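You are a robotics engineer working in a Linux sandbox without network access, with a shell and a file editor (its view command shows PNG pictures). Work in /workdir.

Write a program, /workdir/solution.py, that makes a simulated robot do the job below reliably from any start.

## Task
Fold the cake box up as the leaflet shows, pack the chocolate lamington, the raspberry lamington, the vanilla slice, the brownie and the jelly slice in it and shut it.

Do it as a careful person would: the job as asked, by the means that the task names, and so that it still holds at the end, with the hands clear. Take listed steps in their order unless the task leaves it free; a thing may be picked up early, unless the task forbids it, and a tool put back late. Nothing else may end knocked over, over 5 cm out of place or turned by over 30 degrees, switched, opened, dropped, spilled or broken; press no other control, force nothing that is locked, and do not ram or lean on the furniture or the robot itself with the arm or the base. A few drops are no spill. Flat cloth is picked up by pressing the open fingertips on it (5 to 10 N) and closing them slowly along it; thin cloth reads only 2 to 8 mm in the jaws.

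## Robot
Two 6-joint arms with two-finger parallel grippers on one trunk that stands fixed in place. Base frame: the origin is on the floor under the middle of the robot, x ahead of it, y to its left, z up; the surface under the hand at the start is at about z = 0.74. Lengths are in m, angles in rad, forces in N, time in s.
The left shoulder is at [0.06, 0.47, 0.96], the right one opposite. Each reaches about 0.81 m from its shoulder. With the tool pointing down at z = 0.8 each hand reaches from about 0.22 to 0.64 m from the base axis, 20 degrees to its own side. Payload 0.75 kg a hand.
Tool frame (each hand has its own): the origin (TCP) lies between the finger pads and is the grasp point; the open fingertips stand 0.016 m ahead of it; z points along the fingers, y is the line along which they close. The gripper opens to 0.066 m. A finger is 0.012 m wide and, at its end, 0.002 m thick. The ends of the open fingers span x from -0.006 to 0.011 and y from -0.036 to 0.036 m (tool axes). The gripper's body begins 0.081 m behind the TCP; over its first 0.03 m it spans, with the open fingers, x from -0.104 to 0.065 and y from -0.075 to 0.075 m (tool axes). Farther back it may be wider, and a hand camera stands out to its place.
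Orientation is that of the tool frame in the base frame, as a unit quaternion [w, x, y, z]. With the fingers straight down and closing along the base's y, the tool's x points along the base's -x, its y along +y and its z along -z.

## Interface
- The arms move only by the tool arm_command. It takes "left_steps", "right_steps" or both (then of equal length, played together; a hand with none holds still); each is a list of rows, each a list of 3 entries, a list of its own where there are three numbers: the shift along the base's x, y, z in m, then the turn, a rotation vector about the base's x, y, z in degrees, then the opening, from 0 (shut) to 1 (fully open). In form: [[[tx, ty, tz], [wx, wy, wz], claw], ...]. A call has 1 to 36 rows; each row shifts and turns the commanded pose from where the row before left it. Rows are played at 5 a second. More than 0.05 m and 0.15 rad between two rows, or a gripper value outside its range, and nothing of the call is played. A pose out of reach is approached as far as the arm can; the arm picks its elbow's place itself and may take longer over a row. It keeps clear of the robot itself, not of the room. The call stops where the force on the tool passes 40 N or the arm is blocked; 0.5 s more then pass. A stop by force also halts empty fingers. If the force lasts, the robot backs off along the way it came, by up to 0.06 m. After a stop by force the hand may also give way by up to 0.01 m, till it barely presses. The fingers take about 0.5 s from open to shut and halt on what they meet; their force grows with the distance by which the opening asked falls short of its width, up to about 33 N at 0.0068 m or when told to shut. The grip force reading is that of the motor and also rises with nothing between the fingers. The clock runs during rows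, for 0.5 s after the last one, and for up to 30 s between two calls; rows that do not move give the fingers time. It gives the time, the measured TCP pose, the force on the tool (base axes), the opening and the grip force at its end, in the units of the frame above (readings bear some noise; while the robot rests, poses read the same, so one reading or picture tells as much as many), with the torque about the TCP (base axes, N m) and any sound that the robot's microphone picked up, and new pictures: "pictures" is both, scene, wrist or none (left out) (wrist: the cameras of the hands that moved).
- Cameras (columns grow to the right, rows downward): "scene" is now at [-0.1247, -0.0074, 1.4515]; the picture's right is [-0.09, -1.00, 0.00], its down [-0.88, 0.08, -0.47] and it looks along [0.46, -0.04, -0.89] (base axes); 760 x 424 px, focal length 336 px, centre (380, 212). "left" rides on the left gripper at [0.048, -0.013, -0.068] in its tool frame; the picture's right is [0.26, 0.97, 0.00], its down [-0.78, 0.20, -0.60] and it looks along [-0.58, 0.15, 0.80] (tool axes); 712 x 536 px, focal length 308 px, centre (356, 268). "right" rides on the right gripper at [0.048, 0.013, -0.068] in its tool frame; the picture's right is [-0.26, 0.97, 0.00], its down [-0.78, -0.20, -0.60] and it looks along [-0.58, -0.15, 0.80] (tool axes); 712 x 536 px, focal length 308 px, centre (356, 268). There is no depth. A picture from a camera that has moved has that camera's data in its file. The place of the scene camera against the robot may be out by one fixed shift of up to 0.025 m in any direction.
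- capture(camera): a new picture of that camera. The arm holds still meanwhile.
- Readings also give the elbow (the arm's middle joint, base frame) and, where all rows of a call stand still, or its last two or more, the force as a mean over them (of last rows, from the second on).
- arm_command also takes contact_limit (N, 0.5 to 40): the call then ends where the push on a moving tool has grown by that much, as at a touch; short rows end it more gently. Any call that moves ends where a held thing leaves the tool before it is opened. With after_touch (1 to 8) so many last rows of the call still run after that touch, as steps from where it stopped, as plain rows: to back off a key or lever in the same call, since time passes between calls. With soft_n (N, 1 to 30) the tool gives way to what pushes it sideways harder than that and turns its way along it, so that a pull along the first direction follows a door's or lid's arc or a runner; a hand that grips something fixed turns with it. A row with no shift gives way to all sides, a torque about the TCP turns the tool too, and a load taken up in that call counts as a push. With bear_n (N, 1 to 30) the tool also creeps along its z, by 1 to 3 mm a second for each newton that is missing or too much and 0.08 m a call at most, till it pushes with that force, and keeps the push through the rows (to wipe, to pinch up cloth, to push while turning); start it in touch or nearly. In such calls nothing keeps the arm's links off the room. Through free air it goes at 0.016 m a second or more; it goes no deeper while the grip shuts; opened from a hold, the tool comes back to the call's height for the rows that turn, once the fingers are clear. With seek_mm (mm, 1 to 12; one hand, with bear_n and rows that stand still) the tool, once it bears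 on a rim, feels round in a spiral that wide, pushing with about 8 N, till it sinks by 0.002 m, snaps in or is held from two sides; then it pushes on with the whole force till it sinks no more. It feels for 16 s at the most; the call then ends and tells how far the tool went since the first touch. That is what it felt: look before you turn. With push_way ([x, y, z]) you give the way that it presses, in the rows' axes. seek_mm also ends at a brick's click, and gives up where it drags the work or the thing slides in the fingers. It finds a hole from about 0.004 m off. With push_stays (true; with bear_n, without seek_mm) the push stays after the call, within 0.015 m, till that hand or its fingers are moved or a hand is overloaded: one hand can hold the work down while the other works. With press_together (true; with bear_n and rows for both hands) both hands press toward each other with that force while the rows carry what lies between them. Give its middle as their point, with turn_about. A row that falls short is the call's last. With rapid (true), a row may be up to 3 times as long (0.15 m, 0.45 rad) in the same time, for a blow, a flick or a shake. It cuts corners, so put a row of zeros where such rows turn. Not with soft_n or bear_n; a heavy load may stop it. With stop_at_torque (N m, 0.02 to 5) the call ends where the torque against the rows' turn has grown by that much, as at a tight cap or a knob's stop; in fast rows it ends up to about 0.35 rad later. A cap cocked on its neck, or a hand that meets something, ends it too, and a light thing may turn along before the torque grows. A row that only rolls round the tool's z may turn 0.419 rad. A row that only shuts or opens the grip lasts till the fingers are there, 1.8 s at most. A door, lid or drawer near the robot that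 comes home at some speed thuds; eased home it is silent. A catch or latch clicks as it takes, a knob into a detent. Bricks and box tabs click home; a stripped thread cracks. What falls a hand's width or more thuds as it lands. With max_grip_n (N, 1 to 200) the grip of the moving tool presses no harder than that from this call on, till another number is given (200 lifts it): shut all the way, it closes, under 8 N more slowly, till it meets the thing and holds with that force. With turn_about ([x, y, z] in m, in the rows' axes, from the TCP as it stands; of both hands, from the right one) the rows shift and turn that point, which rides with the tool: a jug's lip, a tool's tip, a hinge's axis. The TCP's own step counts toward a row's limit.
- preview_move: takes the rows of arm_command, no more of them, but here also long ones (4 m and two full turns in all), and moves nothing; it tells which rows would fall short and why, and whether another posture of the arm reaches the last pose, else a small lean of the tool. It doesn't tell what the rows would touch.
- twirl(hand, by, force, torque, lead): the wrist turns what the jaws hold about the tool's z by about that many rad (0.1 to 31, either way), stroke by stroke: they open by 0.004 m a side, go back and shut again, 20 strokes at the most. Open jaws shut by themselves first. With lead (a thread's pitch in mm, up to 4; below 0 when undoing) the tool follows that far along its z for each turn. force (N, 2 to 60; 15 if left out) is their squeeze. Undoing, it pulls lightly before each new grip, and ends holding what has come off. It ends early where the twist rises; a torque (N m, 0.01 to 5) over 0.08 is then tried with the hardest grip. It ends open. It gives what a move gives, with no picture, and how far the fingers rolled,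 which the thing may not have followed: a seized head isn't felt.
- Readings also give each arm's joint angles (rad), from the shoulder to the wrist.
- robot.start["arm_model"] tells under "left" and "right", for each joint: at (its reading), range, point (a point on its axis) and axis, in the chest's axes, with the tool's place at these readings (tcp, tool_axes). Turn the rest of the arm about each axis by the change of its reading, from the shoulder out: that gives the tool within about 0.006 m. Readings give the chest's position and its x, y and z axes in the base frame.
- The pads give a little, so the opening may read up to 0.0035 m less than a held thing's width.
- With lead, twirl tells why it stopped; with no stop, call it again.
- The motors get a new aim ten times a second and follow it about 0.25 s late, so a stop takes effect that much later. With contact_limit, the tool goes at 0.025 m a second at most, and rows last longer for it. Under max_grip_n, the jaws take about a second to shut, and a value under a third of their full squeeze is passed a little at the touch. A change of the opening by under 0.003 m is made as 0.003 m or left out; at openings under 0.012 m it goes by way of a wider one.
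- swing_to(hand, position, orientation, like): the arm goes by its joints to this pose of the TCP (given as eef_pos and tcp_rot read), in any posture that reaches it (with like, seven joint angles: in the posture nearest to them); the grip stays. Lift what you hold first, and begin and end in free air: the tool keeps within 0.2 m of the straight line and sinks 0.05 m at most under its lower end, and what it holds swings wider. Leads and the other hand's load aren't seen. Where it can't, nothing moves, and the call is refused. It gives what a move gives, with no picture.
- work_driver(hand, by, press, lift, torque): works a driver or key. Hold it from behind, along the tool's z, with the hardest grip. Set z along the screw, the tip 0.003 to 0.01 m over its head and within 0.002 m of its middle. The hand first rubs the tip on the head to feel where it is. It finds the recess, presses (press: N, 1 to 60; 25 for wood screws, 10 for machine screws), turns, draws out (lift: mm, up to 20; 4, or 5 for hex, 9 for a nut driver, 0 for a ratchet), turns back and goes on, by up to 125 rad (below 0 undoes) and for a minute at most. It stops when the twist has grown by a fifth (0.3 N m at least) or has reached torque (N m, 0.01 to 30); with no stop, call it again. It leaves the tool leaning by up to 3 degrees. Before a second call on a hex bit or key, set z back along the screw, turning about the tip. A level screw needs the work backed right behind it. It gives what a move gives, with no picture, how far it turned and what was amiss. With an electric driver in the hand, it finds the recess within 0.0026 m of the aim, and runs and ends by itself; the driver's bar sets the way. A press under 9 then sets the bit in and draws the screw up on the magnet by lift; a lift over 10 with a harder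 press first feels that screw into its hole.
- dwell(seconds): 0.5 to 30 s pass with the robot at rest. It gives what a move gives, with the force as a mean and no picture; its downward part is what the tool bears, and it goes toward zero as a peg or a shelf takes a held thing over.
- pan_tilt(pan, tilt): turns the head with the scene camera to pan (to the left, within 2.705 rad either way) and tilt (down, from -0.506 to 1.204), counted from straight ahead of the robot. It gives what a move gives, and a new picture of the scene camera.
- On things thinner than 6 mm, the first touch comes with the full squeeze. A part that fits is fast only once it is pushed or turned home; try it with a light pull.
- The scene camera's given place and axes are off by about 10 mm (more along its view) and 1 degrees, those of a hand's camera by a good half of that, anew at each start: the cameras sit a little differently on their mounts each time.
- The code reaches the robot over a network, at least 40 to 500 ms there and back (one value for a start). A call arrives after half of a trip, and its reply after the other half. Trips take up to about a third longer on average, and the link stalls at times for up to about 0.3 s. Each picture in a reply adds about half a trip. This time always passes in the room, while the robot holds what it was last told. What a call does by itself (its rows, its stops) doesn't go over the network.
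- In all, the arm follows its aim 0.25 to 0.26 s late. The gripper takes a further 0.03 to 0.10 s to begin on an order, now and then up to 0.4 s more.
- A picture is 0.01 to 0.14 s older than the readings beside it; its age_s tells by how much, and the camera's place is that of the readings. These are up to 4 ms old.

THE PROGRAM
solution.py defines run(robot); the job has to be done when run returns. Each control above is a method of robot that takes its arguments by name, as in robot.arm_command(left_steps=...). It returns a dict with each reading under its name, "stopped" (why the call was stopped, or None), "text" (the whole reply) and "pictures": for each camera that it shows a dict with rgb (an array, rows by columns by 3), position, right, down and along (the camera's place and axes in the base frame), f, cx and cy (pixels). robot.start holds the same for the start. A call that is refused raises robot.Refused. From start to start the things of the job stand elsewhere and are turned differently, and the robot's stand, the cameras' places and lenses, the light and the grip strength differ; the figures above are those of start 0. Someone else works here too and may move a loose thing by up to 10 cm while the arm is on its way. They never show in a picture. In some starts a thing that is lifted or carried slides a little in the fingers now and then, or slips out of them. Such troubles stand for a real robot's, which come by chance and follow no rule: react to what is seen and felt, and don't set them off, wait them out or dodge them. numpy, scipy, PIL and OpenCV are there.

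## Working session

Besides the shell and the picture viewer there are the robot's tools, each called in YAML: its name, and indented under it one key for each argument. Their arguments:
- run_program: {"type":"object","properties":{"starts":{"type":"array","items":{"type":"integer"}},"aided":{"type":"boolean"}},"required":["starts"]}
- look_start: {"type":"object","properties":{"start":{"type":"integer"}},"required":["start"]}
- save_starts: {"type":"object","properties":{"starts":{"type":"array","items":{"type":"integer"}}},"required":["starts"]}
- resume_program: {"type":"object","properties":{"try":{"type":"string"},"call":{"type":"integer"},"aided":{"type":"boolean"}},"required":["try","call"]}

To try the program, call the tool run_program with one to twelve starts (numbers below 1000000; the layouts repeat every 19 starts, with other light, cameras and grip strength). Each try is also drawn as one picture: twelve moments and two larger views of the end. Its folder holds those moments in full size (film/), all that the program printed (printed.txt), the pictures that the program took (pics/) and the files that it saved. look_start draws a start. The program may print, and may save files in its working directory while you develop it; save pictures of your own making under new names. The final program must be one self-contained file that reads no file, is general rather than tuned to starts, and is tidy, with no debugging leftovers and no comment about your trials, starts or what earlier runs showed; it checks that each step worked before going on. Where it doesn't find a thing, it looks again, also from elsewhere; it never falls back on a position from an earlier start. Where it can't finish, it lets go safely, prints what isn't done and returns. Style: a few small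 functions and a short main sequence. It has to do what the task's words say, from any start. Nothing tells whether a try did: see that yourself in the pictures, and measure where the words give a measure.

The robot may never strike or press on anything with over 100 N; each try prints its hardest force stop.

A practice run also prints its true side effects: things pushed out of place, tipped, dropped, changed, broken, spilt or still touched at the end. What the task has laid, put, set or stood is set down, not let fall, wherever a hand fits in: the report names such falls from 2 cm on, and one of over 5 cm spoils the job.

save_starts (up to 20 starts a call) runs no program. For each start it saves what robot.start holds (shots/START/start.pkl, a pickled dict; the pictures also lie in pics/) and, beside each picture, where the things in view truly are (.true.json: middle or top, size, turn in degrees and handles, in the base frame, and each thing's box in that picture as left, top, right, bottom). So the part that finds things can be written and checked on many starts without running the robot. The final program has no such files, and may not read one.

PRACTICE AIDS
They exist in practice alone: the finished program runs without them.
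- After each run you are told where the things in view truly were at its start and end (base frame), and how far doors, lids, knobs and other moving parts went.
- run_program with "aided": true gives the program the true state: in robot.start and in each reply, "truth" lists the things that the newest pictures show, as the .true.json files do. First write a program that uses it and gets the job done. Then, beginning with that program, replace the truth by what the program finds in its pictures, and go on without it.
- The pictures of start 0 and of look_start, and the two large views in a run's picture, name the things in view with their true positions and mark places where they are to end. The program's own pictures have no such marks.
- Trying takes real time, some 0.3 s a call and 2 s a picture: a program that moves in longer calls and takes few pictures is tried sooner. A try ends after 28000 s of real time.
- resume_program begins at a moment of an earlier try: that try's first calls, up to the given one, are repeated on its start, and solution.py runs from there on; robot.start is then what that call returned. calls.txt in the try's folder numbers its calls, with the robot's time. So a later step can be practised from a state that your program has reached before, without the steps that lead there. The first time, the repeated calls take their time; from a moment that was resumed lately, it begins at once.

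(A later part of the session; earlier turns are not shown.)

```bash
cd /workdir; ls; wc -l c[0-9]_*.py dev.py exp.py mk.py; cat mk.py; cat dev.py; cat exp.py; cat r.sh; cat f.sh
```

```text
a.png
c1_geo.py
c2_pic.py
c3_rig.py
c3_room.py
c4_fold.py
c5_front.py
c6_lid.py
c7_cake.py
c8_shut.py
c9_main.py
dev.py
exp.py
exp2.py
f.sh
kin.py
last.sh
lk.py
maps.py
mk.py
mk.sh
mont.py
o1.txt
o2.txt
old
ortho.py
p0.py
p1.py
p2.py
p3.py
pics
pinch.py
r.sh
runs
s1.py
s2.py
s3.py
shots
sim.py
solution.py
start0
t1.py
t10.py
t2.py
t3.py
t4.py
t5.py
t6.py
t7.py
t8.py
t9.py
v0.py
v1.py
v2.py
v3.py
v4.py
v5.py
vis.py
xlib.py
xlib2.py
  147 c1_geo.py
  181 c2_pic.py
  417 c3_rig.py
  153 c3_room.py
  164 c4_fold.py
  155 c5_front.py
   80 c6_lid.py
  200 c7_cake.py
  105 c8_shut.py
   72 c9_main.py
   97 dev.py
   10 exp.py
    8 mk.py
 1789 total
# usage: mk.py [run call]   builds solution.py for experiments (optionally with the state of an earlier try)
import sys,glob,pickle,base64
st=''
if len(sys.argv)>2:
    d=glob.glob(f'runs/{int(sys.argv[1]):03d}_*')[0]; st=base64.b64encode(pickle.load(open(d+'/states.pkl','rb'))[int(sys.argv[2])]).decode(); print(d)
s=''.join(open(f).read() for f in sorted(glob.glob('c[0-9]_*.py')))
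open('solution.py','w').write(s+f'\nRESUME={st!r}\n'+open('dev.py').read()+open('exp.py').read())
import solution

# ================================================================ development only
import pickle, base64, time
np.set_printoptions(precision=1, suppress=True, linewidth=200)
SHORT = dict(zip(CREASES, 'RS LS RFE LFE RBE LBE FW WT IW BW LID FL RW LW'.split()))
KEEP = ('x', 'P', 'aim', 'trim', 'going', 'jaws', 'mount', 'places', 'ceiling', 'firm')


class Spy:
    def __init__(s, robot, n0, T):
        s.r, s.n, s.T, s.start, s.Refused, s.log, s.rig = robot, n0, T, robot.start, robot.Refused, {}, None
        s.take(robot.start)

    def take(s, r):
        for t in r.get('truth', []): s.T[t['name']] = t

    def __getattr__(s, name):
        def call(**k):
            if s.rig: s.rig.snap()
            r = getattr(s.r, name)(**k); s.n += 1; s.take(r)
            for l in r['text'].split('\n'):
                if l.strip() and not l.startswith(('taken', 'time_s', 'left_', 'right_', 'chest', 'head pan', 'left joints allow', 'right joints allow', 'stops so far', 'picture')):
                    say(f'  [{s.n}] ' + l.replace('hand out of reach, approached as far as the arm can', 'OOR')[:120])
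            return r
        return call


class Dev(Rig):
    def __init__(s, robot):
        st = pickle.loads(base64.b64decode(RESUME)) if RESUME else None
        spy = Spy(robot, st['n'] if st else 0, st['T'] if st else {})
        s.looks = []
        if st:
            spy.start = {**st['now'], **robot.start, 'arm_model': st['now']['arm_model'], 'chest position': st['now']['chest position']}
        super().__init__(spy); spy.rig = s; s.spy = spy
        if st: s.__dict__.update(st['state'])

    def snap(s):
        extra = {k: v for k, v in s.__dict__.items() if k in KEEP or k in getattr(Rig, 'MORE', ())}
        now = {k: v for k, v in s.now.items() if k not in ('pictures', 'truth', 'text')}
        now.update({k: s.spy.start[k] for k in ('arm_model', 'chest position')})
        s.spy.log[s.spy.n] = pickle.dumps(dict(n=s.spy.n, T=s.spy.T, now=now, state=extra))

    def play(s, *a, **k):
        s.snap(); keep = s.spy.rig; s.spy.rig = None
        try: return super().play(*a, **k)
        finally: s.spy.rig = keep

    def truth(s):
        T = s.spy.T
        if 'cake box' not in T: return np.r_[s.x[BOX][:3], s.x[BOX][5]], s.x[ANGLES]
        b = T['cake box']
        return np.r_[1000 * (np.array(b['centre']) - [0, 0, .7415]), b['yaw']], np.array([T.get('cake box ' + c, {'now': 0})['now'] for c in CREASES])

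    def A(s):
        a, last = s.truth()[1], getattr(s, 'shown', np.zeros(14)); new = abs(a - last) > 1.5; s.shown = np.where(new, a, last)
        return ' '.join(f'{SHORT[c]}={v:.0f}' for c, v, n in zip(CREASES, a, new) if n)

    def st(s, hand, F=None, k=0):
        F = s.box() if F is None else F; p = carry(inv(F) @ s.tool(hand), [0, k * s.width(hand) / 2, 0]); f = F[:3, :3].T @ s.force(hand)
        b = s.truth()[0]; d = carry(inv(s.box()), b[:3])
        return (f' [{s.spy.n}]({p[0]:.0f},{p[1]:.0f},{p[2]:.0f} w{s.width(hand):.0f} g{s.squeeze(hand):.0f} F{f[0]:.0f},{f[1]:.0f},{f[2]:.0f}'
                f' b{d[0]:.0f},{d[1]:.0f},{b[2]:.0f} y{b[3] - s.x[BOX][5]:.0f} {s.A()})')

    def capture(s, camera):
        p = super().capture(camera); p.n = s.spy.n
        s.looks.append(dict(n=s.spy.n, camera=camera, x=s.x.copy(), P=s.P.copy(), mount=dict(s.mount), now={k: v for k, v in s.now.items() if k not in ('text', 'truth')}, T=dict(s.spy.T)))
        s.looks[-1]['now']['pictures'] = {camera: {k: v for k, v in s.now['pictures'][camera].items() if k != 'rgb'}}
        return p

    def note(s, *pictures):
        b, a = s.truth(); d = carry(inv(s.box()), b[:3]); e = s.x[ANGLES]
        say(f' <{s.spy.n}', *[f'{p.name[0]}{s.agreement(p):.2f}' for p in pictures], f'b{d[0]:.0f},{d[1]:.0f} y{b[3] - s.x[BOX][5]:.0f}',
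            *[f'{SHORT[c]}={t:.0f}~{v:.0f}' for c, t, v in zip(CREASES, a, e) if abs(t - v) > 3.5 or len(pictures) > 1 and max(abs(t), abs(v)) > 3.5 and c not in s.firm], end='>')
        for p in pictures:
            im = np.ascontiguousarray(np.clip(p.rgb[..., ::-1], 0, 255).astype(np.uint8))
            _, _, uv, _, inner = p.edge_points(s.camera(p), s.frames())
            for u, i in zip(uv, inner): cv2.circle(im, tuple(np.round(u).astype(int)), int(p.near), (255, 0, 0) if i else (255, 0, 255), -1)
            cv2.imwrite(f'see_{p.n:03d}_{p.name}.jpg', im)

    def done(s):
        s.snap(); pickle.dump(s.spy.log, open('states.pkl', 'wb')); pickle.dump((s.spy.start['arm_model'], s.looks), open('looks.pkl', 'wb'))


LEVEL, LOG = 1, None
def say(*a, level=1, **k):
    if level <= LEVEL: print(*a, **k, file=LOG, flush=True)


def run(robot):
    global LOG
    LOG = open('log.txt', 'w')
    rig = Dev(robot); t0 = time.time(); print(time.strftime('%X'))
    try: trial(rig)
    except Failed as e: print('FAILED', e)
    finally: rig.done(); rig.shown = np.zeros(14); print(rig.A(), 'real', round(time.time() - t0), 'cpu', round(time.process_time()), 'calls', rig.spy.n)


def cakes(rig):
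    b = rig.truth()[0]; B = inv(shift(*b[:3]) @ turn(Z, b[3]))
    for n in SLOTS:
        t = rig.spy.T.get(n)
        if t: say('\n   ', n[:5], carry(B, 1000 * (np.array(t['centre']) - [0, 0, .74])), round(t['yaw'] - b[3]), 'est err', rig.places[n][:2, 3] - 1000 * np.array(t['centre'][:2]), end='')
    say()

def trial(rig):
    begin(rig); fold_sides(rig)
d=$(ls -d runs/* | tail -1); echo $d; cat $d/printed.txt | sh f.sh "${1:-XX}" | cut -c1-${2:-130}
sed 's/ \[/\n[/g' | sed -E "s/(${1:-LBE})=-?[0-9]+ ?//g" | grep -v '^ *$' | cut -c1-200
```

```bash
cd /workdir; cat c1_geo.py c2_pic.py
```

```text
"""Folds the cake box, packs the five cakes and shuts the lid.

Lengths are in mm and angles in degrees. World: the robot's base axes, with z = 0 on the table.
Box frame: origin under the middle of the base, x toward the right side, y toward the lid.
"""
import cv2
import numpy as np
from scipy.ndimage import map_coordinates
from scipy.optimize import least_squares
from scipy.spatial.transform import Rotation

TABLE_Z = 0.74
X, Y, Z = np.eye(3)


class Failed(Exception):
    """A step that did not work, even when tried again."""


class Astray(Exception):
    """The box is not as it was thought to be."""


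# ---------------------------------------------------------------- geometry

def pose(R=np.eye(3), p=(0, 0, 0)):
    T = np.eye(4)
    T[:3, :3], T[:3, 3] = R, p
    return T


def shift(x=0., y=0., z=0.):
    return pose(p=(x, y, z))


def turn(axis, degrees=1., about=(0, 0, 0)):
    R = cv2.Rodrigues(np.radians(degrees) * np.asarray(axis, float))[0]
    return pose(R, about - R @ about)


def carry(T, points):
    return np.asarray(points, float) @ T[:3, :3].T + T[:3, 3]


def gap(A, B):
    """Shift and turn (rotation vector) that lead from pose A to pose B."""
    return np.r_[B[:3, 3] - A[:3, 3], Rotation.from_matrix(B[:3, :3] @ A[:3, :3].T).as_rotvec(degrees=True)]


def nudge(T, d):
    """Pose T shifted by d[:3] and turned by d[3:] about its own origin."""
    return shift(*d[:3]) @ turn(d[3:], about=T[:3, 3]) @ T


def sin(degrees):
    return np.sin(np.radians(degrees))


def cos(degrees):
    return np.cos(np.radians(degrees))


def heading(v):
    return np.degrees(np.arctan2(v[1], v[0]))


inv, norm = np.linalg.inv, np.linalg.norm
DOWN = turn(Y, 180)
TIPS = shift(4, 0, 16)      # from the TCP to the point between the fingertips


# ---------------------------------------------------------------- the card blank

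def rectangle(x0, x1, y0, y1):
    return [(x0, y0), (x1, y0), (x1, y1), (x0, y1)]


def mirrored(outline, sx=-1, sy=1):
    return [(sx * x, sy * y) for x, y in outline][::sx * sy]


SIDE = rectangle(91.5, 144.5, -93, 93)
EAR = [(94, -93), (94, -152), (131, -152), (143, -134), (143, -93)]
WING = [(87, 153), (97, 157), (108, 166), (119, 182), (129, 204), (129, 310), (87, 327)]
INNER = [(32, -205.7), (34, -208.7), (66, -208.7), (68, -205.7), (86.5, -205.7), (88.5, -156.5)]
# panel: (parent, a point of its crease, the way it sticks out, outline), all as the blank lies flat
PANELS = {
    'base': (None, (0, 0), 0, rectangle(-91.5, 91.5, -96.5, 96.5)),
    'right side': ('base', (91.5, 0), 0, SIDE),
    'left side': ('base', (-91.5, 0), 180, mirrored(SIDE)),
    'right front ear': ('right side', (118.5, -93), -90, EAR),
    'left front ear': ('left side', (-118.5, -93), -90, mirrored(EAR)),
    'right back ear': ('right side', (118.5, 93), 90, mirrored(EAR, 1, -1)),
    'left back ear': ('left side', (-118.5, 93), 90, mirrored(EAR, -1, -1)),
    'front wall': ('base', (0, -96.5), -90, rectangle(-91.5, 91.5, -149.5, -96.5)),
    'wall top': ('front wall', (0, -149.5), -90, rectangle(-88.5, 88.5, -156.5, -149.5)),
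    'inner wall': ('wall top', (0, -156.5), -90, INNER + mirrored(INNER)),
    'back wall': ('base', (0, 96.5), 90, rectangle(-91.5, 91.5, 96.5, 150)),
    'lid': ('back wall', (0, 150), 90, rectangle(-87, 87, 150, 333)),
    'lid flap': ('lid', (0, 333), 90, [(78, 333), (67, 377), (-67, 377), (-78, 333)]),
    'right lid wing': ('lid', (87, 257), 0, WING),
    'left lid wing': ('lid', (-87, 257), 180, mirrored(WING)),
}
NAMES = list(PANELS)
CREASES = NAMES[1:]


def flat_hinge(name):
    """Frame on a crease of the flat blank: x out along the panel, z up."""
    _, point, way, _ = PANELS[name]
    return shift(*point) @ turn(Z, way)


def panel_frames(box, angles):
    """For each panel, the pose that takes its flat outline (mid-thickness at z = 0) into the world."""
    frames = {'base': box @ shift(z=1.5)}
    for name, angle in zip(CREASES, angles):
        H = flat_hinge(name)
        frames[name] = frames[PANELS[name][0]] @ turn(H[:3, 1], -angle, H[:3, 3])
    return frames


def hangs_on(name, crease):
    return name is not None and (name == crease or hangs_on(PANELS[name][0], crease))


def edge_samples(step=5):
    """Points along the edges of all panels, on both faces and between them: panel number, place, direction."""
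    rows = []
    for i, name in enumerate(NAMES):
        P = np.array(PANELS[name][3], float)
        for a, b in zip(P, np.roll(P, -1, 0)):
            n = int(norm(b - a) // step)
            rows += [(i, *(a + (j + .5) / n * (b - a)), z, *(b - a) / norm(b - a), 0)
                     for j in range(n) for z in (-1.5, 0, 1.5)]
    rows = np.array(rows)
    return rows[:, 0].astype(int), rows[:, 1:4], rows[:, 4:]


EDGE_PANEL, EDGE_POINT, EDGE_WAY = edge_samples()
PANEL_MASKS = [cv2.fillPoly(np.zeros((800, 800), np.uint8), [np.round(PANELS[name][3]).astype(np.int32) + 400], 1) for name in NAMES]
MOVES_WITH = np.array([[hangs_on(name, crease) for crease in CREASES] for name in NAMES])


def set_after(angle, hold=0.):
    """Where a crease comes to rest after it was bent to this angle and held for so many seconds."""
    return np.maximum(0., (.6 + .003 * hold) * (angle - 15))

# ---------------------------------------------------------------- pictures

class Picture:
    """A camera's picture, with maps of what is table, card and robot."""

    def __init__(self, data):
        self.f, self.centre = data['f'], np.array([data['cx'], data['cy']]) - .5
        axes = Rotation.from_matrix(np.c_[data['right'], data['down'], data['along']]).as_matrix()
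        self.given = pose(axes, 1000 * (np.array(data['position']) - TABLE_Z * Z))
        self.rgb = cv2.GaussianBlur(data['rgb'].astype(np.float32), (0, 0), .7) + 1
        self.grey = self.rgb.mean(2)
        self.red, self.warm = (np.log(self.rgb[..., i] / self.rgb[..., i + 1]) for i in (0, 1))
        table = (self.red < -.06) & (self.warm > 0) & (self.grey > 50)
        card = (abs(self.red - .19) < .16) & (abs(self.warm - .33) < .18) & (self.grey > 80)
        green, brown, self.light = (np.median(image[where]) if where.sum() > 300 else usual for image, where, usual in
                                    ((self.red, table, -.17), (self.red, card, .13), (self.grey, card, 150)))
        colour = np.dstack([self.red, self.warm, np.log(self.grey)])
        self.colour = colour - (np.median(colour[table], 0) if table.sum() > 300 else (-.15, .14, 4.8))
        dim = self.grey < .42 * self.light
        self.near = len(dim) > 500          # a hand's camera
        self.dark = cv2.dilate(opened(dim, 15 if self.near else 5).astype(np.uint8), np.ones((5, 5))) > 0
        self.card = np.clip(2 * (self.red - green) / (brown - green) - 1, -1, 1)      # 1 card, -1 table, 0 neither
        self.card[(self.card > 0) & (self.colour[..., 1] < .01)] = 0
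        self.card[dim] = .7
        self.card[self.dark] = 0
        slope = np.hypot(*np.gradient(np.log(self.grey)))
        self.on_card = cv2.erode(cv2.blur(self.card, (3, 3)), np.ones((7, 7) if self.near else (3, 3))) > .3
        self.busy = cv2.GaussianBlur(np.tanh(slope / .06), (0, 0), 1.5 if self.near else .6) * self.on_card

    def project(self, camera, points):
        d = (points - camera[:3, 3]) @ camera[:3, :3]
        return self.centre + self.f * d[..., :2] / np.maximum(d[..., 2:], 1), d[..., 2]

    def on_plane(self, camera, pixels, z=0.):
        rays = np.c_[(np.asarray(pixels) - self.centre) / self.f, np.ones(len(pixels))] @ camera[:3, :3].T
        return camera[:3, 3] + rays * ((z - camera[2, 3]) / rays[:, 2:])

    def fill(self, mask, camera, corners, value=1):
        """Draws a flat polygon, cut off where it passes behind the camera."""
        depth, kept = (corners - camera[:3, 3]) @ camera[:3, 2] - 15, []
        for i in range(len(corners)):
            if (depth[i - 1] > 0) != (depth[i] > 0):
                kept.append(corners[i] + (corners[i - 1] - corners[i]) * depth[i] / (depth[i] - depth[i - 1]))
            if depth[i] > 0:
                kept.append(corners[i])
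        if kept:
            cv2.fillPoly(mask, [np.round(16 * self.project(camera, np.array(kept))[0]).astype(np.int32)], value, shift=4)

    def silhouette(self, camera, frames):
        mask = np.zeros(self.grey.shape, np.uint8)
        for name, T in frames.items():
            outline = np.array(PANELS[name][3], float)
            for z in (-1.5, 0, 1.5):
                self.fill(mask, camera, carry(T, np.c_[outline, np.full(len(outline), z)]))
        return mask

    def depth(self, camera, frames, pixels):
        """How far from the camera the model's nearest panel lies at these pixels."""
        rays, nearest = np.c_[(pixels - self.centre) / self.f, np.ones(len(pixels))], np.full(len(pixels), np.inf)
        for name, mask in zip(NAMES, PANEL_MASKS):
            C = inv(frames[name]) @ camera
            way = rays @ C[:3, :3].T
            t = -C[2, 3] / (way[:, 2] + 1e-9)
            u, v = np.clip(C[:2, 3] + t[:, None] * way[:, :2] + 400.5, 0, 799).astype(int).T
            nearest = np.where((mask[v, u] > 0) & (t > 15), np.minimum(nearest, t), nearest)
        return nearest

    def edge_points(self, camera, frames):
        """The model's edge points that show: panel, place, pixel, outward normal, and whether card lies behind them."""
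        T = np.array([frames[name] for name in NAMES])[EDGE_PANEL]
        P = np.einsum('nij,nj->ni', T[:, :3, :3], EDGE_POINT) + T[:, :3, 3]
        uv, depth = self.project(camera, P)
        along = self.project(camera, P + .5 * np.einsum('nij,nj->ni', T[:, :3, :3], EDGE_WAY))[0] - uv
        n = along[:, ::-1] * [1, -1] / (norm(along, axis=1)[:, None] + 1e-9)
        mask = self.silhouette(camera, frames)
        ahead, behind = (sample(mask, uv + k * n, 0) for k in (1.2, -1.2))
        n[ahead > behind] *= -1
        within = (depth > 20) & (uv > 3).all(1) & (uv < np.array(mask.shape[::-1]) - 4).all(1)
        outer = within & (EDGE_POINT[:, 2] != 0) & (ahead != behind) & (sample(mask, uv + 4 * n, 0) == 0)
        inner = within & (EDGE_POINT[:, 2] == 0) & (sample(self.on_card, uv, 0) > 0)
        step = n[inner] * (1 + 2.5 * self.f / depth[inner, None])
        here, *sides = (self.depth(camera, frames, uv[inner] + k * step) - depth[inner] for k in (0, 1, -1))
        inner[inner] = (here > -4) & (np.max(sides, 0) > 12) & (np.max(sides, 0) < 500)
        keep = outer | inner
        return EDGE_PANEL[keep], P[keep], uv[keep], n[keep], inner[keep]

    def find_seams(self, uv, n, reach):
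        """How far along n an edge of card shows against other card, and whether one does."""
        s = np.arange(-reach - 1, reach + 1.5, .5)
        busy = sample(self.busy, uv[:, None] + s[:, None] * n[:, None])
        best = (busy * (1 - .3 * abs(s) / reach)).argmax(1)
        peak = np.maximum(0, busy - .7 * busy[np.arange(len(uv)), best, None]) * (abs(s - s[best, None]) < 5)
        return peak @ s / (peak.sum(1) + 1e-9), (busy.max(1) > .3) & (abs(s[best]) <= reach)

    def find_edges(self, uv, n, reach):
        """How far along n the card really ends, and whether such an edge shows at all."""
        w = max(3, reach // 4)
        s = np.arange(-reach - w, reach + w + 1)
        sums = np.c_[np.zeros(len(uv)), np.cumsum(sample(self.card, uv[:, None] + s[:, None] * n[:, None]), 1)]
        i = np.arange(w, len(s) - w)
        inside, outside = (sums[:, i] - sums[:, i - w]) / w, (sums[:, i + 1] - sums[:, i + 1 + w]) / w
        clear = np.minimum(inside, outside) > .4
        best = (np.where(clear, inside + outside, -2) - .2 * abs(s[i]) / reach).argmax(1)
        r, k = np.arange(len(uv)), i[best]
        return s[k] + (sums[r, k + 3] - sums[r, k - 2]) / 2, clear[r, best]

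    def patches(self, least, most):
        """The patches whose colour, against the table's, lies in this range: outline, free part of it, and colour."""
        colour = cv2.GaussianBlur(self.colour.astype(np.float32), (0, 0), 1.5 if self.near else .3)
        mask = cv2.medianBlur(((colour > least) & (colour < most)).all(2).astype(np.uint8), 5 if self.near else 3)
        hidden = np.pad((self.dark & (colour[..., 0] < .25))[1:-1, 1:-1], 1, constant_values=1)
        hidden = cv2.dilate(hidden.astype(np.uint8), np.ones((7, 7))) > 0
        for outline in cv2.findContours(mask, cv2.RETR_EXTERNAL, cv2.CHAIN_APPROX_NONE)[0]:
            u, v = outline[:, 0].T
            if (~hidden[v, u]).sum() > 20:
                inside = cv2.fillPoly(np.zeros_like(mask), [outline], 1) > 0
                yield outline[:, 0], outline[~hidden[v, u], 0], np.median(colour[inside], 0)

    def hull(self, camera, points):
        return cv2.convexHull(self.project(camera, points)[0].astype(np.float32))[:, 0]

    def fit_block(self, camera, pixels, corners, guess):
        """The level pose at which a block with these corners has its outline on these pixels."""
        def placed(v):
            return shift(*v[:2]) @ guess @ turn(Z, v[2])

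        def misfit(v):
            uv = self.project(camera, carry(placed(v), corners))[0]
            uv = uv[cv2.convexHull(uv.astype(np.float32), returnPoints=False)[:, 0]]
            n = (np.roll(uv, -1, 0) - uv)[:, ::-1] * [1, -1]
            n /= norm(n, axis=1)[:, None]
            return np.r_[(pixels @ n.T - (n * uv).sum(1)).max(1) + v[3], v[3]]

        fits = [least_squares(misfit, [0, 0, yaw, 1.], loss='soft_l1', max_nfev=25) for yaw in (0, 45, 90, 135)]
        return placed(min(fits, key=lambda fit: fit.cost).x)


def opened(mask, size):
    """The mask without its parts that are narrower than size."""
    return cv2.morphologyEx(mask.astype(np.uint8), cv2.MORPH_OPEN, np.ones((size, size))) > 0


def sample(image, pixels, order=1):
    return map_coordinates(image, [pixels[..., 1], pixels[..., 0]], order=order, mode='nearest')


def finger_edges(width):
    """Points on the fingers' outlines (frame between the fingertips), their direction, and the way into the finger."""
    rows = []
    for s in (1, -1):
        near, far = np.array([4.9, s * width / 2, 0]), np.array([-4.8, s * width / 2, 0])
        outer, up_far, up_near = near + s * 2.45 * Y, np.array([-.352, s * .095, -1]), np.array([.213, s * .4, -1])
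        for a, b, inward, n in ((near - 2 * X, far + 2 * X, -Z, 6), (far + 3 * up_far, far + 40 * up_far, X, 10),
                                (outer + 3 * up_near, outer + 22 * up_near, -X, 10)):
            rows += [(a + u * (b - a), (b - a) / norm(b - a), inward) for u in np.linspace(0, 1, n)]
    return [np.array(column) for column in zip(*rows)]


def camera_mount(picture, given, width):
    """The hand camera's pose against the fingertips, from how the open fingers show in its picture."""
    P, way, inward = finger_edges(width)

    def outline(camera, moved=0):
        uv, along, into = (picture.project(camera, P - moved + .1 * d)[0] for d in (0, way, inward))
        n = (along - uv)[..., ::-1] * [1, -1]
        return uv, -n / norm(n, axis=-1, keepdims=True) * np.sign(((into - uv) * n).sum(-1, keepdims=True))

    grid = np.stack(np.meshgrid(*[np.arange(-18, 19, 2.)] * 3), -1).reshape(-1, 1, 3)
    uv, n = outline(given, grid)
    soft = cv2.GaussianBlur(np.clip(picture.grey, 60, 100), (0, 0), 3)
    d = np.r_[grid[(sample(soft, uv + 6 * n) - sample(soft, uv - 6 * n)).sum(1).argmax(), 0], 0, 0, 0]
    for reach in (10, 4):
        uv, n = outline(nudge(given, d))
        line = uv[:, None] + np.arange(-reach, reach + .1, .25)[:, None] * n[:, None]
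        step = sample(picture.grey, line + n[:, None]) - sample(picture.grey, line - n[:, None])
        edge, seen = line[np.arange(len(uv)), step.argmax(1)], step.max(1) > 15
        d = least_squares(lambda d: np.r_[((outline(nudge(given, d))[0] - edge) * n).sum(1) * seen, d[:3] / 12, d[3:] / .5],
                          d, loss='soft_l1').x
    return nudge(given, d)
```

```bash
cd /workdir; cat c3_rig.py
```

```text
# ---------------------------------------------------------------- the arms

ROBOT_FRONT = 175
# Balls that cover the gripper with its cameras: x, y, z from the point between the fingertips, and radius.
HAND = np.array([(0, 0, -30, 30), (0, 50, -70, 22), (0, -50, -70, 22), (0, 55, -98, 25), (0, -55, -98, 25), (0, 0, -98, 25),
                 (38, 0, -87, 25), (-85, 0, -119, 30), (0, 0, -140, 42), (0, 0, -190, 42)])


def hand_balls(poses):
    return np.array([carry(T, HAND[:, :3]) for T in poses])


class Arm:
    """Kinematics of one arm. Its poses are those of the point between the fingertips."""
    JOINTS = [0, 1, 3, 4, 5, 6]
    STIFFNESS = np.array([43, 265, 227, 10.4, 37, 10.4])    # N m for each rad

    def __init__(self, start, hand):
        model, chest = start['arm_model'][hand], 1000 * (np.array(start['chest position']) - TABLE_Z * Z)
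        self.at, self.range = (np.degrees(model[key])[self.JOINTS] for key in ('at', 'range'))
        self.points = 1000 * np.array(model['point'])[self.JOINTS] + chest
        self.axes = np.array(model['axis'])[self.JOINTS]
        self.axes /= norm(self.axes, axis=1)[:, None]
        tool = Rotation.from_matrix(np.transpose(model['tool_axes'])).as_matrix()
        self.home = pose(tool, 1000 * np.array(model['tcp']) + chest) @ TIPS
        self.shoulder = self.points[1]
        self.range[2, 0] = 22       # a straighter elbow adds no reach

    def forward(self, q):
        """The pose at these joint angles, and how it shifts and turns with each degree of each joint."""
        T, axes, points = np.eye(4), [], []
        for axis, point, angle in zip(self.axes, self.points, q - self.at):
            axes.append(T[:3, :3] @ axis)
            points.append(carry(T, point))
            T = T @ turn(axis, angle, point)
        T = T @ self.home
        return T, np.c_[np.radians(np.cross(axes, T[:3, 3] - np.array(points))), axes].T

    def inverse(self, goal, q):
        """Joint angles near q for this pose; where it is out of reach, for one close to it."""
        weight = np.array([1, 1, 1, 1.5, 1.5, 1.5])
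        for _ in range(40):
            T, J = self.forward(q)
            J, e = J * weight[:, None], gap(T, goal) * weight
            step = np.linalg.solve(J.T @ J + (.002 + 1e-3 * e @ e) * np.eye(6), J.T @ e)
            q = q + step / max(1, abs(step).max() / 20)
            if abs(step).max() < .005:
                break
        return q

    def strain(self, q, push):
        """How far past q the joints must aim for the fingertips to push with this force."""
        return np.degrees(np.degrees(self.forward(q)[1][:3]).T @ push / 1000 / self.STIFFNESS)

    def drawn_in(self, T):
        """This pose, drawn toward the shoulder if the arm would be nearly stretched there."""
        d = carry(T, (-4, 0, -216)) - self.shoulder
        return shift(*d[:2] * min(0, np.sqrt(590 ** 2 - d[2] ** 2) / norm(d[:2]) - 1)) @ T

    def posture(self, goal):
        """The elbow-up joint angles for a pose, with the wrist rolled as little as may be."""
        way = heading(goal[:3, 3] - self.shoulder)
        roll = (heading(-goal[:3, 0] + goal[:3, 2] * goal[2, 0] / (goal[2, 2] - 1)) - way + 180) % 360 - 180
        return self.inverse(goal, np.array([way * self.axes[0, 2], -10, 100, 0, 75, -roll * self.axes[0, 2]]))


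# ---------------------------------------------------------------- what is known, and how it is kept up to date

# Places in the state: each arm's joint offsets and what is left of its error where it now is,
# the error of the scene camera, the box's pose (x, y, z, roll, pitch, yaw) and its crease angles.
OFFSET = {'left': slice(0, 6), 'right': slice(6, 12)}
LOCAL = {'left': slice(12, 18), 'right': slice(18, 24), 'scene': slice(24, 30)}
BOX, ANGLES, STATE = slice(30, 36), slice(36, 50), 50
FINENESS = 1 / np.array([.1, .1, .1, .08, .08, .08])
LOCAL_SPREAD = np.array([2, 2, 2.5, .5, .5, .5])


class Rig:
    """The robot together with a Kalman filter over its own errors and the state of the box."""

    def __init__(self, robot):
        self.robot, self.now, self.solved = robot, dict(robot.start), {}
        self.arms = {hand: Arm(robot.start, hand) for hand in OFFSET}
        self.x = np.zeros(STATE)
        self.P = np.diag(np.r_[[2.5] * 12, LOCAL_SPREAD, LOCAL_SPREAD, [15] * 3, [1.2] * 3, [.05] * 20] ** 2)
        self.aim = {hand: self.reading(hand) for hand in OFFSET}        # where the motors were told to go
        self.trim = {hand: np.zeros(6) for hand in OFFSET}              # what the aim needs on top to get there
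        self.going = {hand: np.zeros(6) for hand in OFFSET}             # which way each joint last moved
        self.jaws = {hand: 66. for hand in OFFSET}
        self.mount, self.views, self.places = {}, [], {}                # hand cameras, scene pictures, cakes and board
        self.firm = ()                                                  # creases that the tabs hold
        self.ceiling = 110.                                             # the height at which a hand clears the box

    # readings

    def joints(self, hand):
        """The joint angles, steadied by the finer reading of the tool's pose."""
        key = (*self.now[hand + '_eef_pos'], *self.now[hand + '_tcp_rot'])
        if key not in self.solved:
            rough = np.degrees(self.now[hand + '_joint angles'])[Arm.JOINTS]
            T, J = self.arms[hand].forward(rough)
            J, e = J * FINENESS[:, None], gap(T, self.reading(hand)) * FINENESS
            self.solved[key] = rough + np.linalg.solve(J.T @ J + 150 * np.eye(6), J.T @ e)
        return self.solved[key]

    def reading(self, hand):
        R = Rotation.from_quat(np.roll(self.now[hand + '_tcp_rot'], -1)).as_matrix()
        return pose(R, 1000 * (np.array(self.now[hand + '_eef_pos']) - TABLE_Z * Z)) @ TIPS

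    def tool(self, hand, x=None):
        x = self.x if x is None else x
        return nudge(self.arms[hand].forward(self.joints(hand) + x[OFFSET[hand]])[0], x[LOCAL[hand]])

    def width(self, hand):
        return 1000 * self.now[hand + '_width']

    def squeeze(self, hand):
        return self.now[hand + '_grasp_force']

    def force(self, hand):
        return np.array(self.now[hand + '_force'])

    def give(self, hand):
        """About how many mm the arm yields to each newton that it presses down with."""
        return norm((self.tool(hand)[:3, 3] - self.arms[hand].shoulder)[:2]) ** 2 / 4e5

    # the box

    def box(self, x=None):
        p = (self.x if x is None else x)[BOX]
        return shift(*p[:3]) @ turn(Z, p[5]) @ turn(Y, p[4]) @ turn(X, p[3])

    def frames(self, x=None):
        return panel_frames(self.box(x), (self.x if x is None else x)[ANGLES])

    def bent(self, angles):
        """The panels' frames if these creases stood at other angles."""
        return panel_frames(self.box(), [angles.get(name, self.angle(name)) for name in CREASES])

    def hinge(self, name):
        return self.frames()[PANELS[name][0]] @ flat_hinge(name)

    def angle(self, name):
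        return self.x[ANGLES][CREASES.index(name)]

    def forget(self, i, value, spread):
        self.P[i, :] = self.P[:, i] = 0
        self.x[i], self.P[i, i] = value, spread ** 2

    def expect(self, name, angle, spread):
        self.forget(ANGLES.start + CREASES.index(name), angle, spread)

    def disturbed(self, mm=8., degrees=3., moved=np.eye(4)):
        """The box has been handled: moved on the table as given, and by about so much more."""
        T = moved @ self.box()
        self.x[BOX][[0, 1, 5]] = T[0, 3], T[1, 3], heading(T[:3, 0])
        self.P[BOX, BOX] += np.diag([mm, mm, 0, 0, 0, degrees]) ** 2

    # looking

    def capture(self, camera):
        reply = self.robot.capture(camera=camera)
        self.now.update(reply)
        picture = Picture(reply['pictures'][camera])
        picture.name = camera
        if camera != 'scene' and camera not in self.mount:
            self.mount[camera] = camera_mount(picture, inv(self.reading(camera)) @ picture.given, self.width(camera))
        return picture

    def camera(self, picture, x=None):
        x = self.x if x is None else x
        if picture.name == 'scene':
            return nudge(picture.given, x[LOCAL['scene']])
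        return self.tool(picture.name, x) @ self.mount[picture.name]

    def sensitivity(self, picture, x, panels, P, n):
        """How many pixels each model point moves along n for a unit of each state."""
        camera, frames, name = self.camera(picture, x), self.frames(x), picture.name
        d = (P - camera[:3, 3]) @ camera[:3, :3]
        G = picture.f / d[:, 2:] * np.c_[n, -(n * d[:, :2]).sum(1) / d[:, 2]] @ camera[:3, :3].T

        def rigid(centre):
            return np.c_[G, np.radians(np.cross(P - centre, G))]

        J = np.zeros((len(P), STATE))
        J[:, LOCAL[name]] = -rigid((camera if name == 'scene' else self.tool(name, x))[:3, 3])
        if name != 'scene':
            J[:, OFFSET[name]] = J[:, LOCAL[name]] @ self.arms[name].forward(self.joints(name))[1]
        J[:, BOX] = rigid(x[BOX][:3])
        J[:, BOX][:, 3:] = J[:, BOX][:, 3:] @ turn(Z, x[BOX][5])[:3, :3]
        for i, crease in enumerate(CREASES):
            H = frames[crease] @ flat_hinge(crease)
            J[:, ANGLES.start + i] = -rigid(H[:3, 3])[:, 3:] @ H[:3, 1] * MOVES_WITH[panels, i]
        return J

    def fit(self, picture):
        """Fits the model's edges to those in a picture."""
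        x, prior = self.x, inv(self.P)
        for reach in (40, 25, 25, 15, 10, 6, 4, 4):
            panels, P, uv, n, inner = picture.edge_points(self.camera(picture, x), self.frames(x))
            offset, seen = picture.find_edges(uv, n, reach)
            offset[inner], seen[inner] = picture.find_seams(uv[inner], n[inner], reach)
            seen[inner] &= reach <= (15 if picture.near else 6)
            J, offset = self.sensitivity(picture, x, panels[seen], P[seen], n[seen]), offset[seen]
            step, spread = np.zeros(STATE), max(1, reach / 6)
            for _ in range(6):
                weight = .15 / (spread ** 2 + (offset - J @ step) ** 2)
                information = prior + J.T @ (J * weight[:, None])
                step = np.linalg.solve(information, J.T @ (weight * offset) - prior @ (x - self.x))
            x = x + step
        self.x, self.P = x, inv(information)

    def agreement(self, picture):
        """Share of the picture's card and table near the model's outline that is as the model has it."""
        mask, band = picture.silhouette(self.camera(picture), self.frames()), np.ones((25, 25) if picture.near else (11, 11))
        near = cv2.dilate(mask, band) > 0
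        wrong = np.maximum(0, picture.card * (1 - 2. * mask))[near].sum()
        return 1 - wrong / (abs(picture.card[near & (cv2.erode(mask, band) == 0)]).sum() + 1)

    def support(self, picture):
        """How many of the model's edge points the picture bears out, less those that it belies."""
        _, _, uv, n, inner = picture.edge_points(self.camera(picture), self.frames())
        inside, outside = (sample(picture.card, uv + k * n * (1 + picture.near)) for k in (-1.5, 1.5))
        return np.where(inner, np.clip(4 * sample(picture.busy, uv) - 1.2, -1, 1), np.minimum(inside, -outside)).sum()

    def search(self, picture):
        """Finds the box anew in a scene picture, by trying its outline all over the table."""
        camera, (x, y, yaw), found = self.camera(picture), self.x[BOX][[0, 1, 5]], []
        uv = picture.project(camera, np.mgrid[-650:651:5, -650:651:5, 0:1][..., 0].transpose(1, 2, 0) + (x, y, 0))[0]
        card = sample(np.pad(picture.card[1:-1, 1:-1], 1), uv).astype(np.float32)
        for turned in yaw + np.arange(-48, 49, 6):
            mask = picture.silhouette(camera, panel_frames(shift(x, y) @ turn(Z, turned), self.x[ANGLES]))
            shape = sample(mask, uv[45:-45, 45:-45], 0).astype(np.float32)
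            match = cv2.matchTemplate(card, 2 * shape - cv2.dilate(shape, np.ones((11, 11))), cv2.TM_CCORR)
            i, j = np.unravel_index(match.argmax(), match.shape)
            found.append((match[i, j], x + 5 * (i - 45), y + 5 * (j - 45), turned))
        for i, value, spread in zip((0, 1, 5), max(found)[1:], (25, 25, 5)):
            self.forget(BOX.start + i, value, spread)
        self.fit(picture)

    def look(self, camera):
        """Takes a picture and brings the model up to date with it."""
        picture, before = self.capture(camera), (self.x.copy(), self.P.copy())
        self.disturbed(1, .3)
        self.fit(picture)
        if camera == 'scene' and self.agreement(picture) < .88:
            self.x, self.P = before
            self.search(picture)
        self.note(picture)
        if self.agreement(picture) < .7:
            self.x, self.P = before
            raise Astray
        return picture

    def judge(self, *outcomes, hand='left'):
        """Finds out by looking which of these sets of crease angles has come about. The first is the likeliest."""
        pictures, results = [self.capture('scene'), self.capture(hand)], []
        self.disturbed()
        self.P[ANGLES, ANGLES] += np.diag([0 if name in self.firm else 16 if self.angle(name) > 20 else 1 for name in CREASES])
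        x, P = self.x, self.P
        for outcome in outcomes:
            self.x, self.P = x.copy(), P.copy()
            for name, angle in outcome.items():
                self.expect(name, angle, 6)
            for picture in pictures:
                self.fit(picture)
            results.append((sum(map(self.support, pictures)) + 4 * (not results), self.x, self.P))
        _, self.x, self.P = max(results, key=lambda result: result[0])
        say('judge', *[f"{r[0]:.0f}:{','.join(f'{r[1][ANGLES][CREASES.index(c)]:.0f}' for c in o)}" for r, o in zip(results, outcomes)])
        self.note(*pictures)
        if min(map(self.agreement, pictures)) < .7:
            raise Astray

    # moving

    def motors(self, hand, goal, q):
        """The angles near q that the motors must read for the fingertips to be at goal."""
        offset = self.x[OFFSET[hand]]
        return self.arms[hand].inverse(nudge(goal, -self.x[LOCAL[hand]]), q + offset) - offset

    def lead(self, hand, angles):
        """Poses to aim at for these joint angles: each joint trails its aim by its friction."""
        arm, last, poses = self.arms[hand], self.joints(hand), []
        for q in angles:
            reach = norm((arm.forward(q)[0][:3, 3] - arm.shoulder)[:2])
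            self.going[hand], last = np.clip(self.going[hand] + (q - last) / .15, -1, 1), q
            poses.append(arm.forward(q + self.going[hand] * [.1, .33 + reach / 1200, .3, .1, .1, .1])[0])
        return poses

    def rows(self, hand, way, mm, degrees):
        """Rows for arm_command that lead through (pose as read, opening) waypoints."""
        rows = []
        for T, jaws in way:
            T = nudge(T, self.trim[hand])
            d = gap(self.aim[hand], T)
            n = int(max(norm(d[:3]) / mm, norm(d[3:]) / degrees) - .01) + 1
            for i in range(n):
                step = gap(*(nudge(self.aim[hand], d * j / n) @ inv(TIPS) for j in (i, i + 1)))
                opening = self.jaws[hand] + (jaws - self.jaws[hand]) * (i + 1) / n
                rows.append([list(step[:3] / 1000), list(step[3:]), float(np.clip(opening / 66, 0, 1))])
            self.aim[hand], self.jaws[hand] = T, jaws
        return rows

    def play(self, ways, mm=10., degrees=4., **options):
        """Moves one or both hands through waypoints as read. Tells whether they got through unhindered."""
        rows = {hand: self.rows(hand, way, mm, degrees) for hand, way in ways.items()}
        count, before = max(map(len, rows.values())), {hand: self.joints(hand) for hand in ways}
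        for hand in rows:
            rows[hand] += [[[0, 0, 0], [0, 0, 0], rows[hand][-1][2]]] * (count - len(rows[hand]))
        for i in range(0, count, 36):
            self.now.update(self.robot.arm_command(**{h + '_steps': r[i:i + 36] for h, r in rows.items()}, **options))
            hindered = bool(self.now['stopped']) or 'out of reach' in self.now['text']
            if hindered:
                break
        for hand in ways:
            if hindered:
                self.aim[hand], self.trim[hand] = self.reading(hand), np.zeros(6)
            kept, i = np.exp(-norm(self.joints(hand) - before[hand]) / 60), LOCAL[hand]
            self.x[i] *= kept
            self.P[i, :] *= kept
            self.P[:, i] *= kept
            self.P[i, i] += np.diag((1.02 - kept ** 2) * LOCAL_SPREAD ** 2)
        return not hindered

    def solve(self, hand, poses):
        angles = [self.joints(hand)]
        for goal in poses:
            angles.append(self.motors(hand, goal, angles[-1]))
        return angles[1:]

    def margin(self, hand, poses, floor=-30.):
        """By how much the joints keep inside their ranges and the hand off the robot; below 0 if out of reach."""
        arm = self.arms[hand]
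        x, _, z = (hand_balls(poses) - HAND[:, 3:]).T
        q, least = None, (x - ROBOT_FRONT + np.clip(z - 190, 0, 30)).min()
        for goal in poses:
            if least < floor:
                break
            q = self.motors(hand, goal, arm.posture(goal) if q is None else q)
            missed = norm(gap(arm.forward(q + self.x[OFFSET[hand]])[0], nudge(goal, -self.x[LOCAL[hand]])))
            least = min(least, *(q - arm.range[:, 0]), *(arm.range[:, 1] - q), q[4] - 15, 180 if missed < 1 else -missed)
        return least

    def as_read(self, hand, way):
        poses, jaws, pushes = zip(*[(*waypoint, 0 * Z)[:3] for waypoint in way])
        angles = [q + self.arms[hand].strain(q, push) for q, push in zip(self.solve(hand, poses), pushes)]
        return list(zip(self.lead(hand, angles), jaws))

    def move(self, hand, *way, **options):
        """Moves a hand through waypoints: (pose, opening), or (pose, opening, force to push with).

        Where a push proves too hard, it goes on from there with a lighter one.
        """
        for _ in range(3):
            if self.play({hand: self.as_read(hand, way)}, **options):
                return True
            if all(len(waypoint) < 3 for waypoint in way):
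                break
            reached = np.argmin([norm(gap(self.tool(hand), T)) + abs(jaws - self.width(hand)) for T, jaws, *_ in way])
            way = [(T, jaws, *[.65 * f for f in push]) for T, jaws, *push in way[reached:]]
        return False

    def wait(self, seconds):
        self.now.update(self.robot.dwell(seconds=max(.5, seconds)))

    def grip(self, hand, jaws, newtons=200):
        self.jaws[hand] = jaws
        self.play({hand: [(nudge(self.aim[hand], -self.trim[hand]), jaws)]}, max_grip_n=newtons)

    def settle(self, hand, goal, jaws, tolerance=1., tries=3):
        """Goes to a pose in free air and corrects what the soft joints fall short of it."""
        if not self.move(hand, (goal, jaws), mm=15):
            return False
        for _ in range(tries):
            error = gap(self.tool(hand), goal)
            say(error, end='', level=2)
            if norm(error[:3]) < tolerance and norm(error[3:]) < tolerance:
                break
            self.trim[hand] = np.clip(self.trim[hand] + error, -15, 15)
            self.move(hand, (goal, jaws))
        say(gap(self.tool(hand), goal), level=2)
        return norm(gap(self.tool(hand), goal)[:3]) < 5

    def press(self, hand, goal, jaws, newtons):
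        """Presses the fingertips down at this pose till the motors bear about this force. Gives the push that does it."""
        asked = newtons - 22
        for _ in range(6):
            self.move(hand, (goal, jaws, -asked * Z), mm=5)
            missing = newtons - self.force(hand)[2]
            if missing < 2.5:
                break
            asked += min(.8 * missing, 12)
        return asked

    def travel(self, hand, goal, jaws=66., height=None):
        """Goes to a pose by way of a safe height, turning the joints evenly."""
        arm = self.arms[hand]
        for _ in range(3):
            up, over = (arm.drawn_in(shift(z=max(0, (height or self.ceiling) - T[2, 3])) @ T) for T in (self.tool(hand), goal))
            q0, q1 = self.motors(hand, up, self.joints(hand)), self.motors(hand, over, arm.posture(over))
            a, b = (arm.forward(q)[0][:3, 3] for q in (q0, q1))
            angles = [q0]
            for u in np.linspace(0, 1, int(abs(q1 - q0).max() // 7) + 2)[1:]:
                q = q0 + u * (q1 - q0)
                angles.append(arm.inverse(arm.drawn_in(pose(arm.forward(q)[0][:3, :3], a + u * (b - a))), q))
            poses = self.lead(hand, angles + [self.motors(hand, goal, q1)])
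            self.trim[hand] *= [.5, .5, 1, .5, .5, .5]
            way = [(T, jaws if i else self.jaws[hand]) for i, T in enumerate(poses)]
            if self.play({hand: way}, 35, 8, **({'max_grip_n': 200} if jaws else {})) or norm(gap(self.tool(hand), goal)) < 25:
                return
        raise Failed(f'the way of the {hand} hand is blocked')

    def park(self, hand):
        rest = shift(340, 600 if hand == 'left' else -450, 260) @ DOWN
        if norm(gap(self.tool(hand), rest)) > 50:
            self.travel(hand, rest, height=max(self.ceiling, 200))
```

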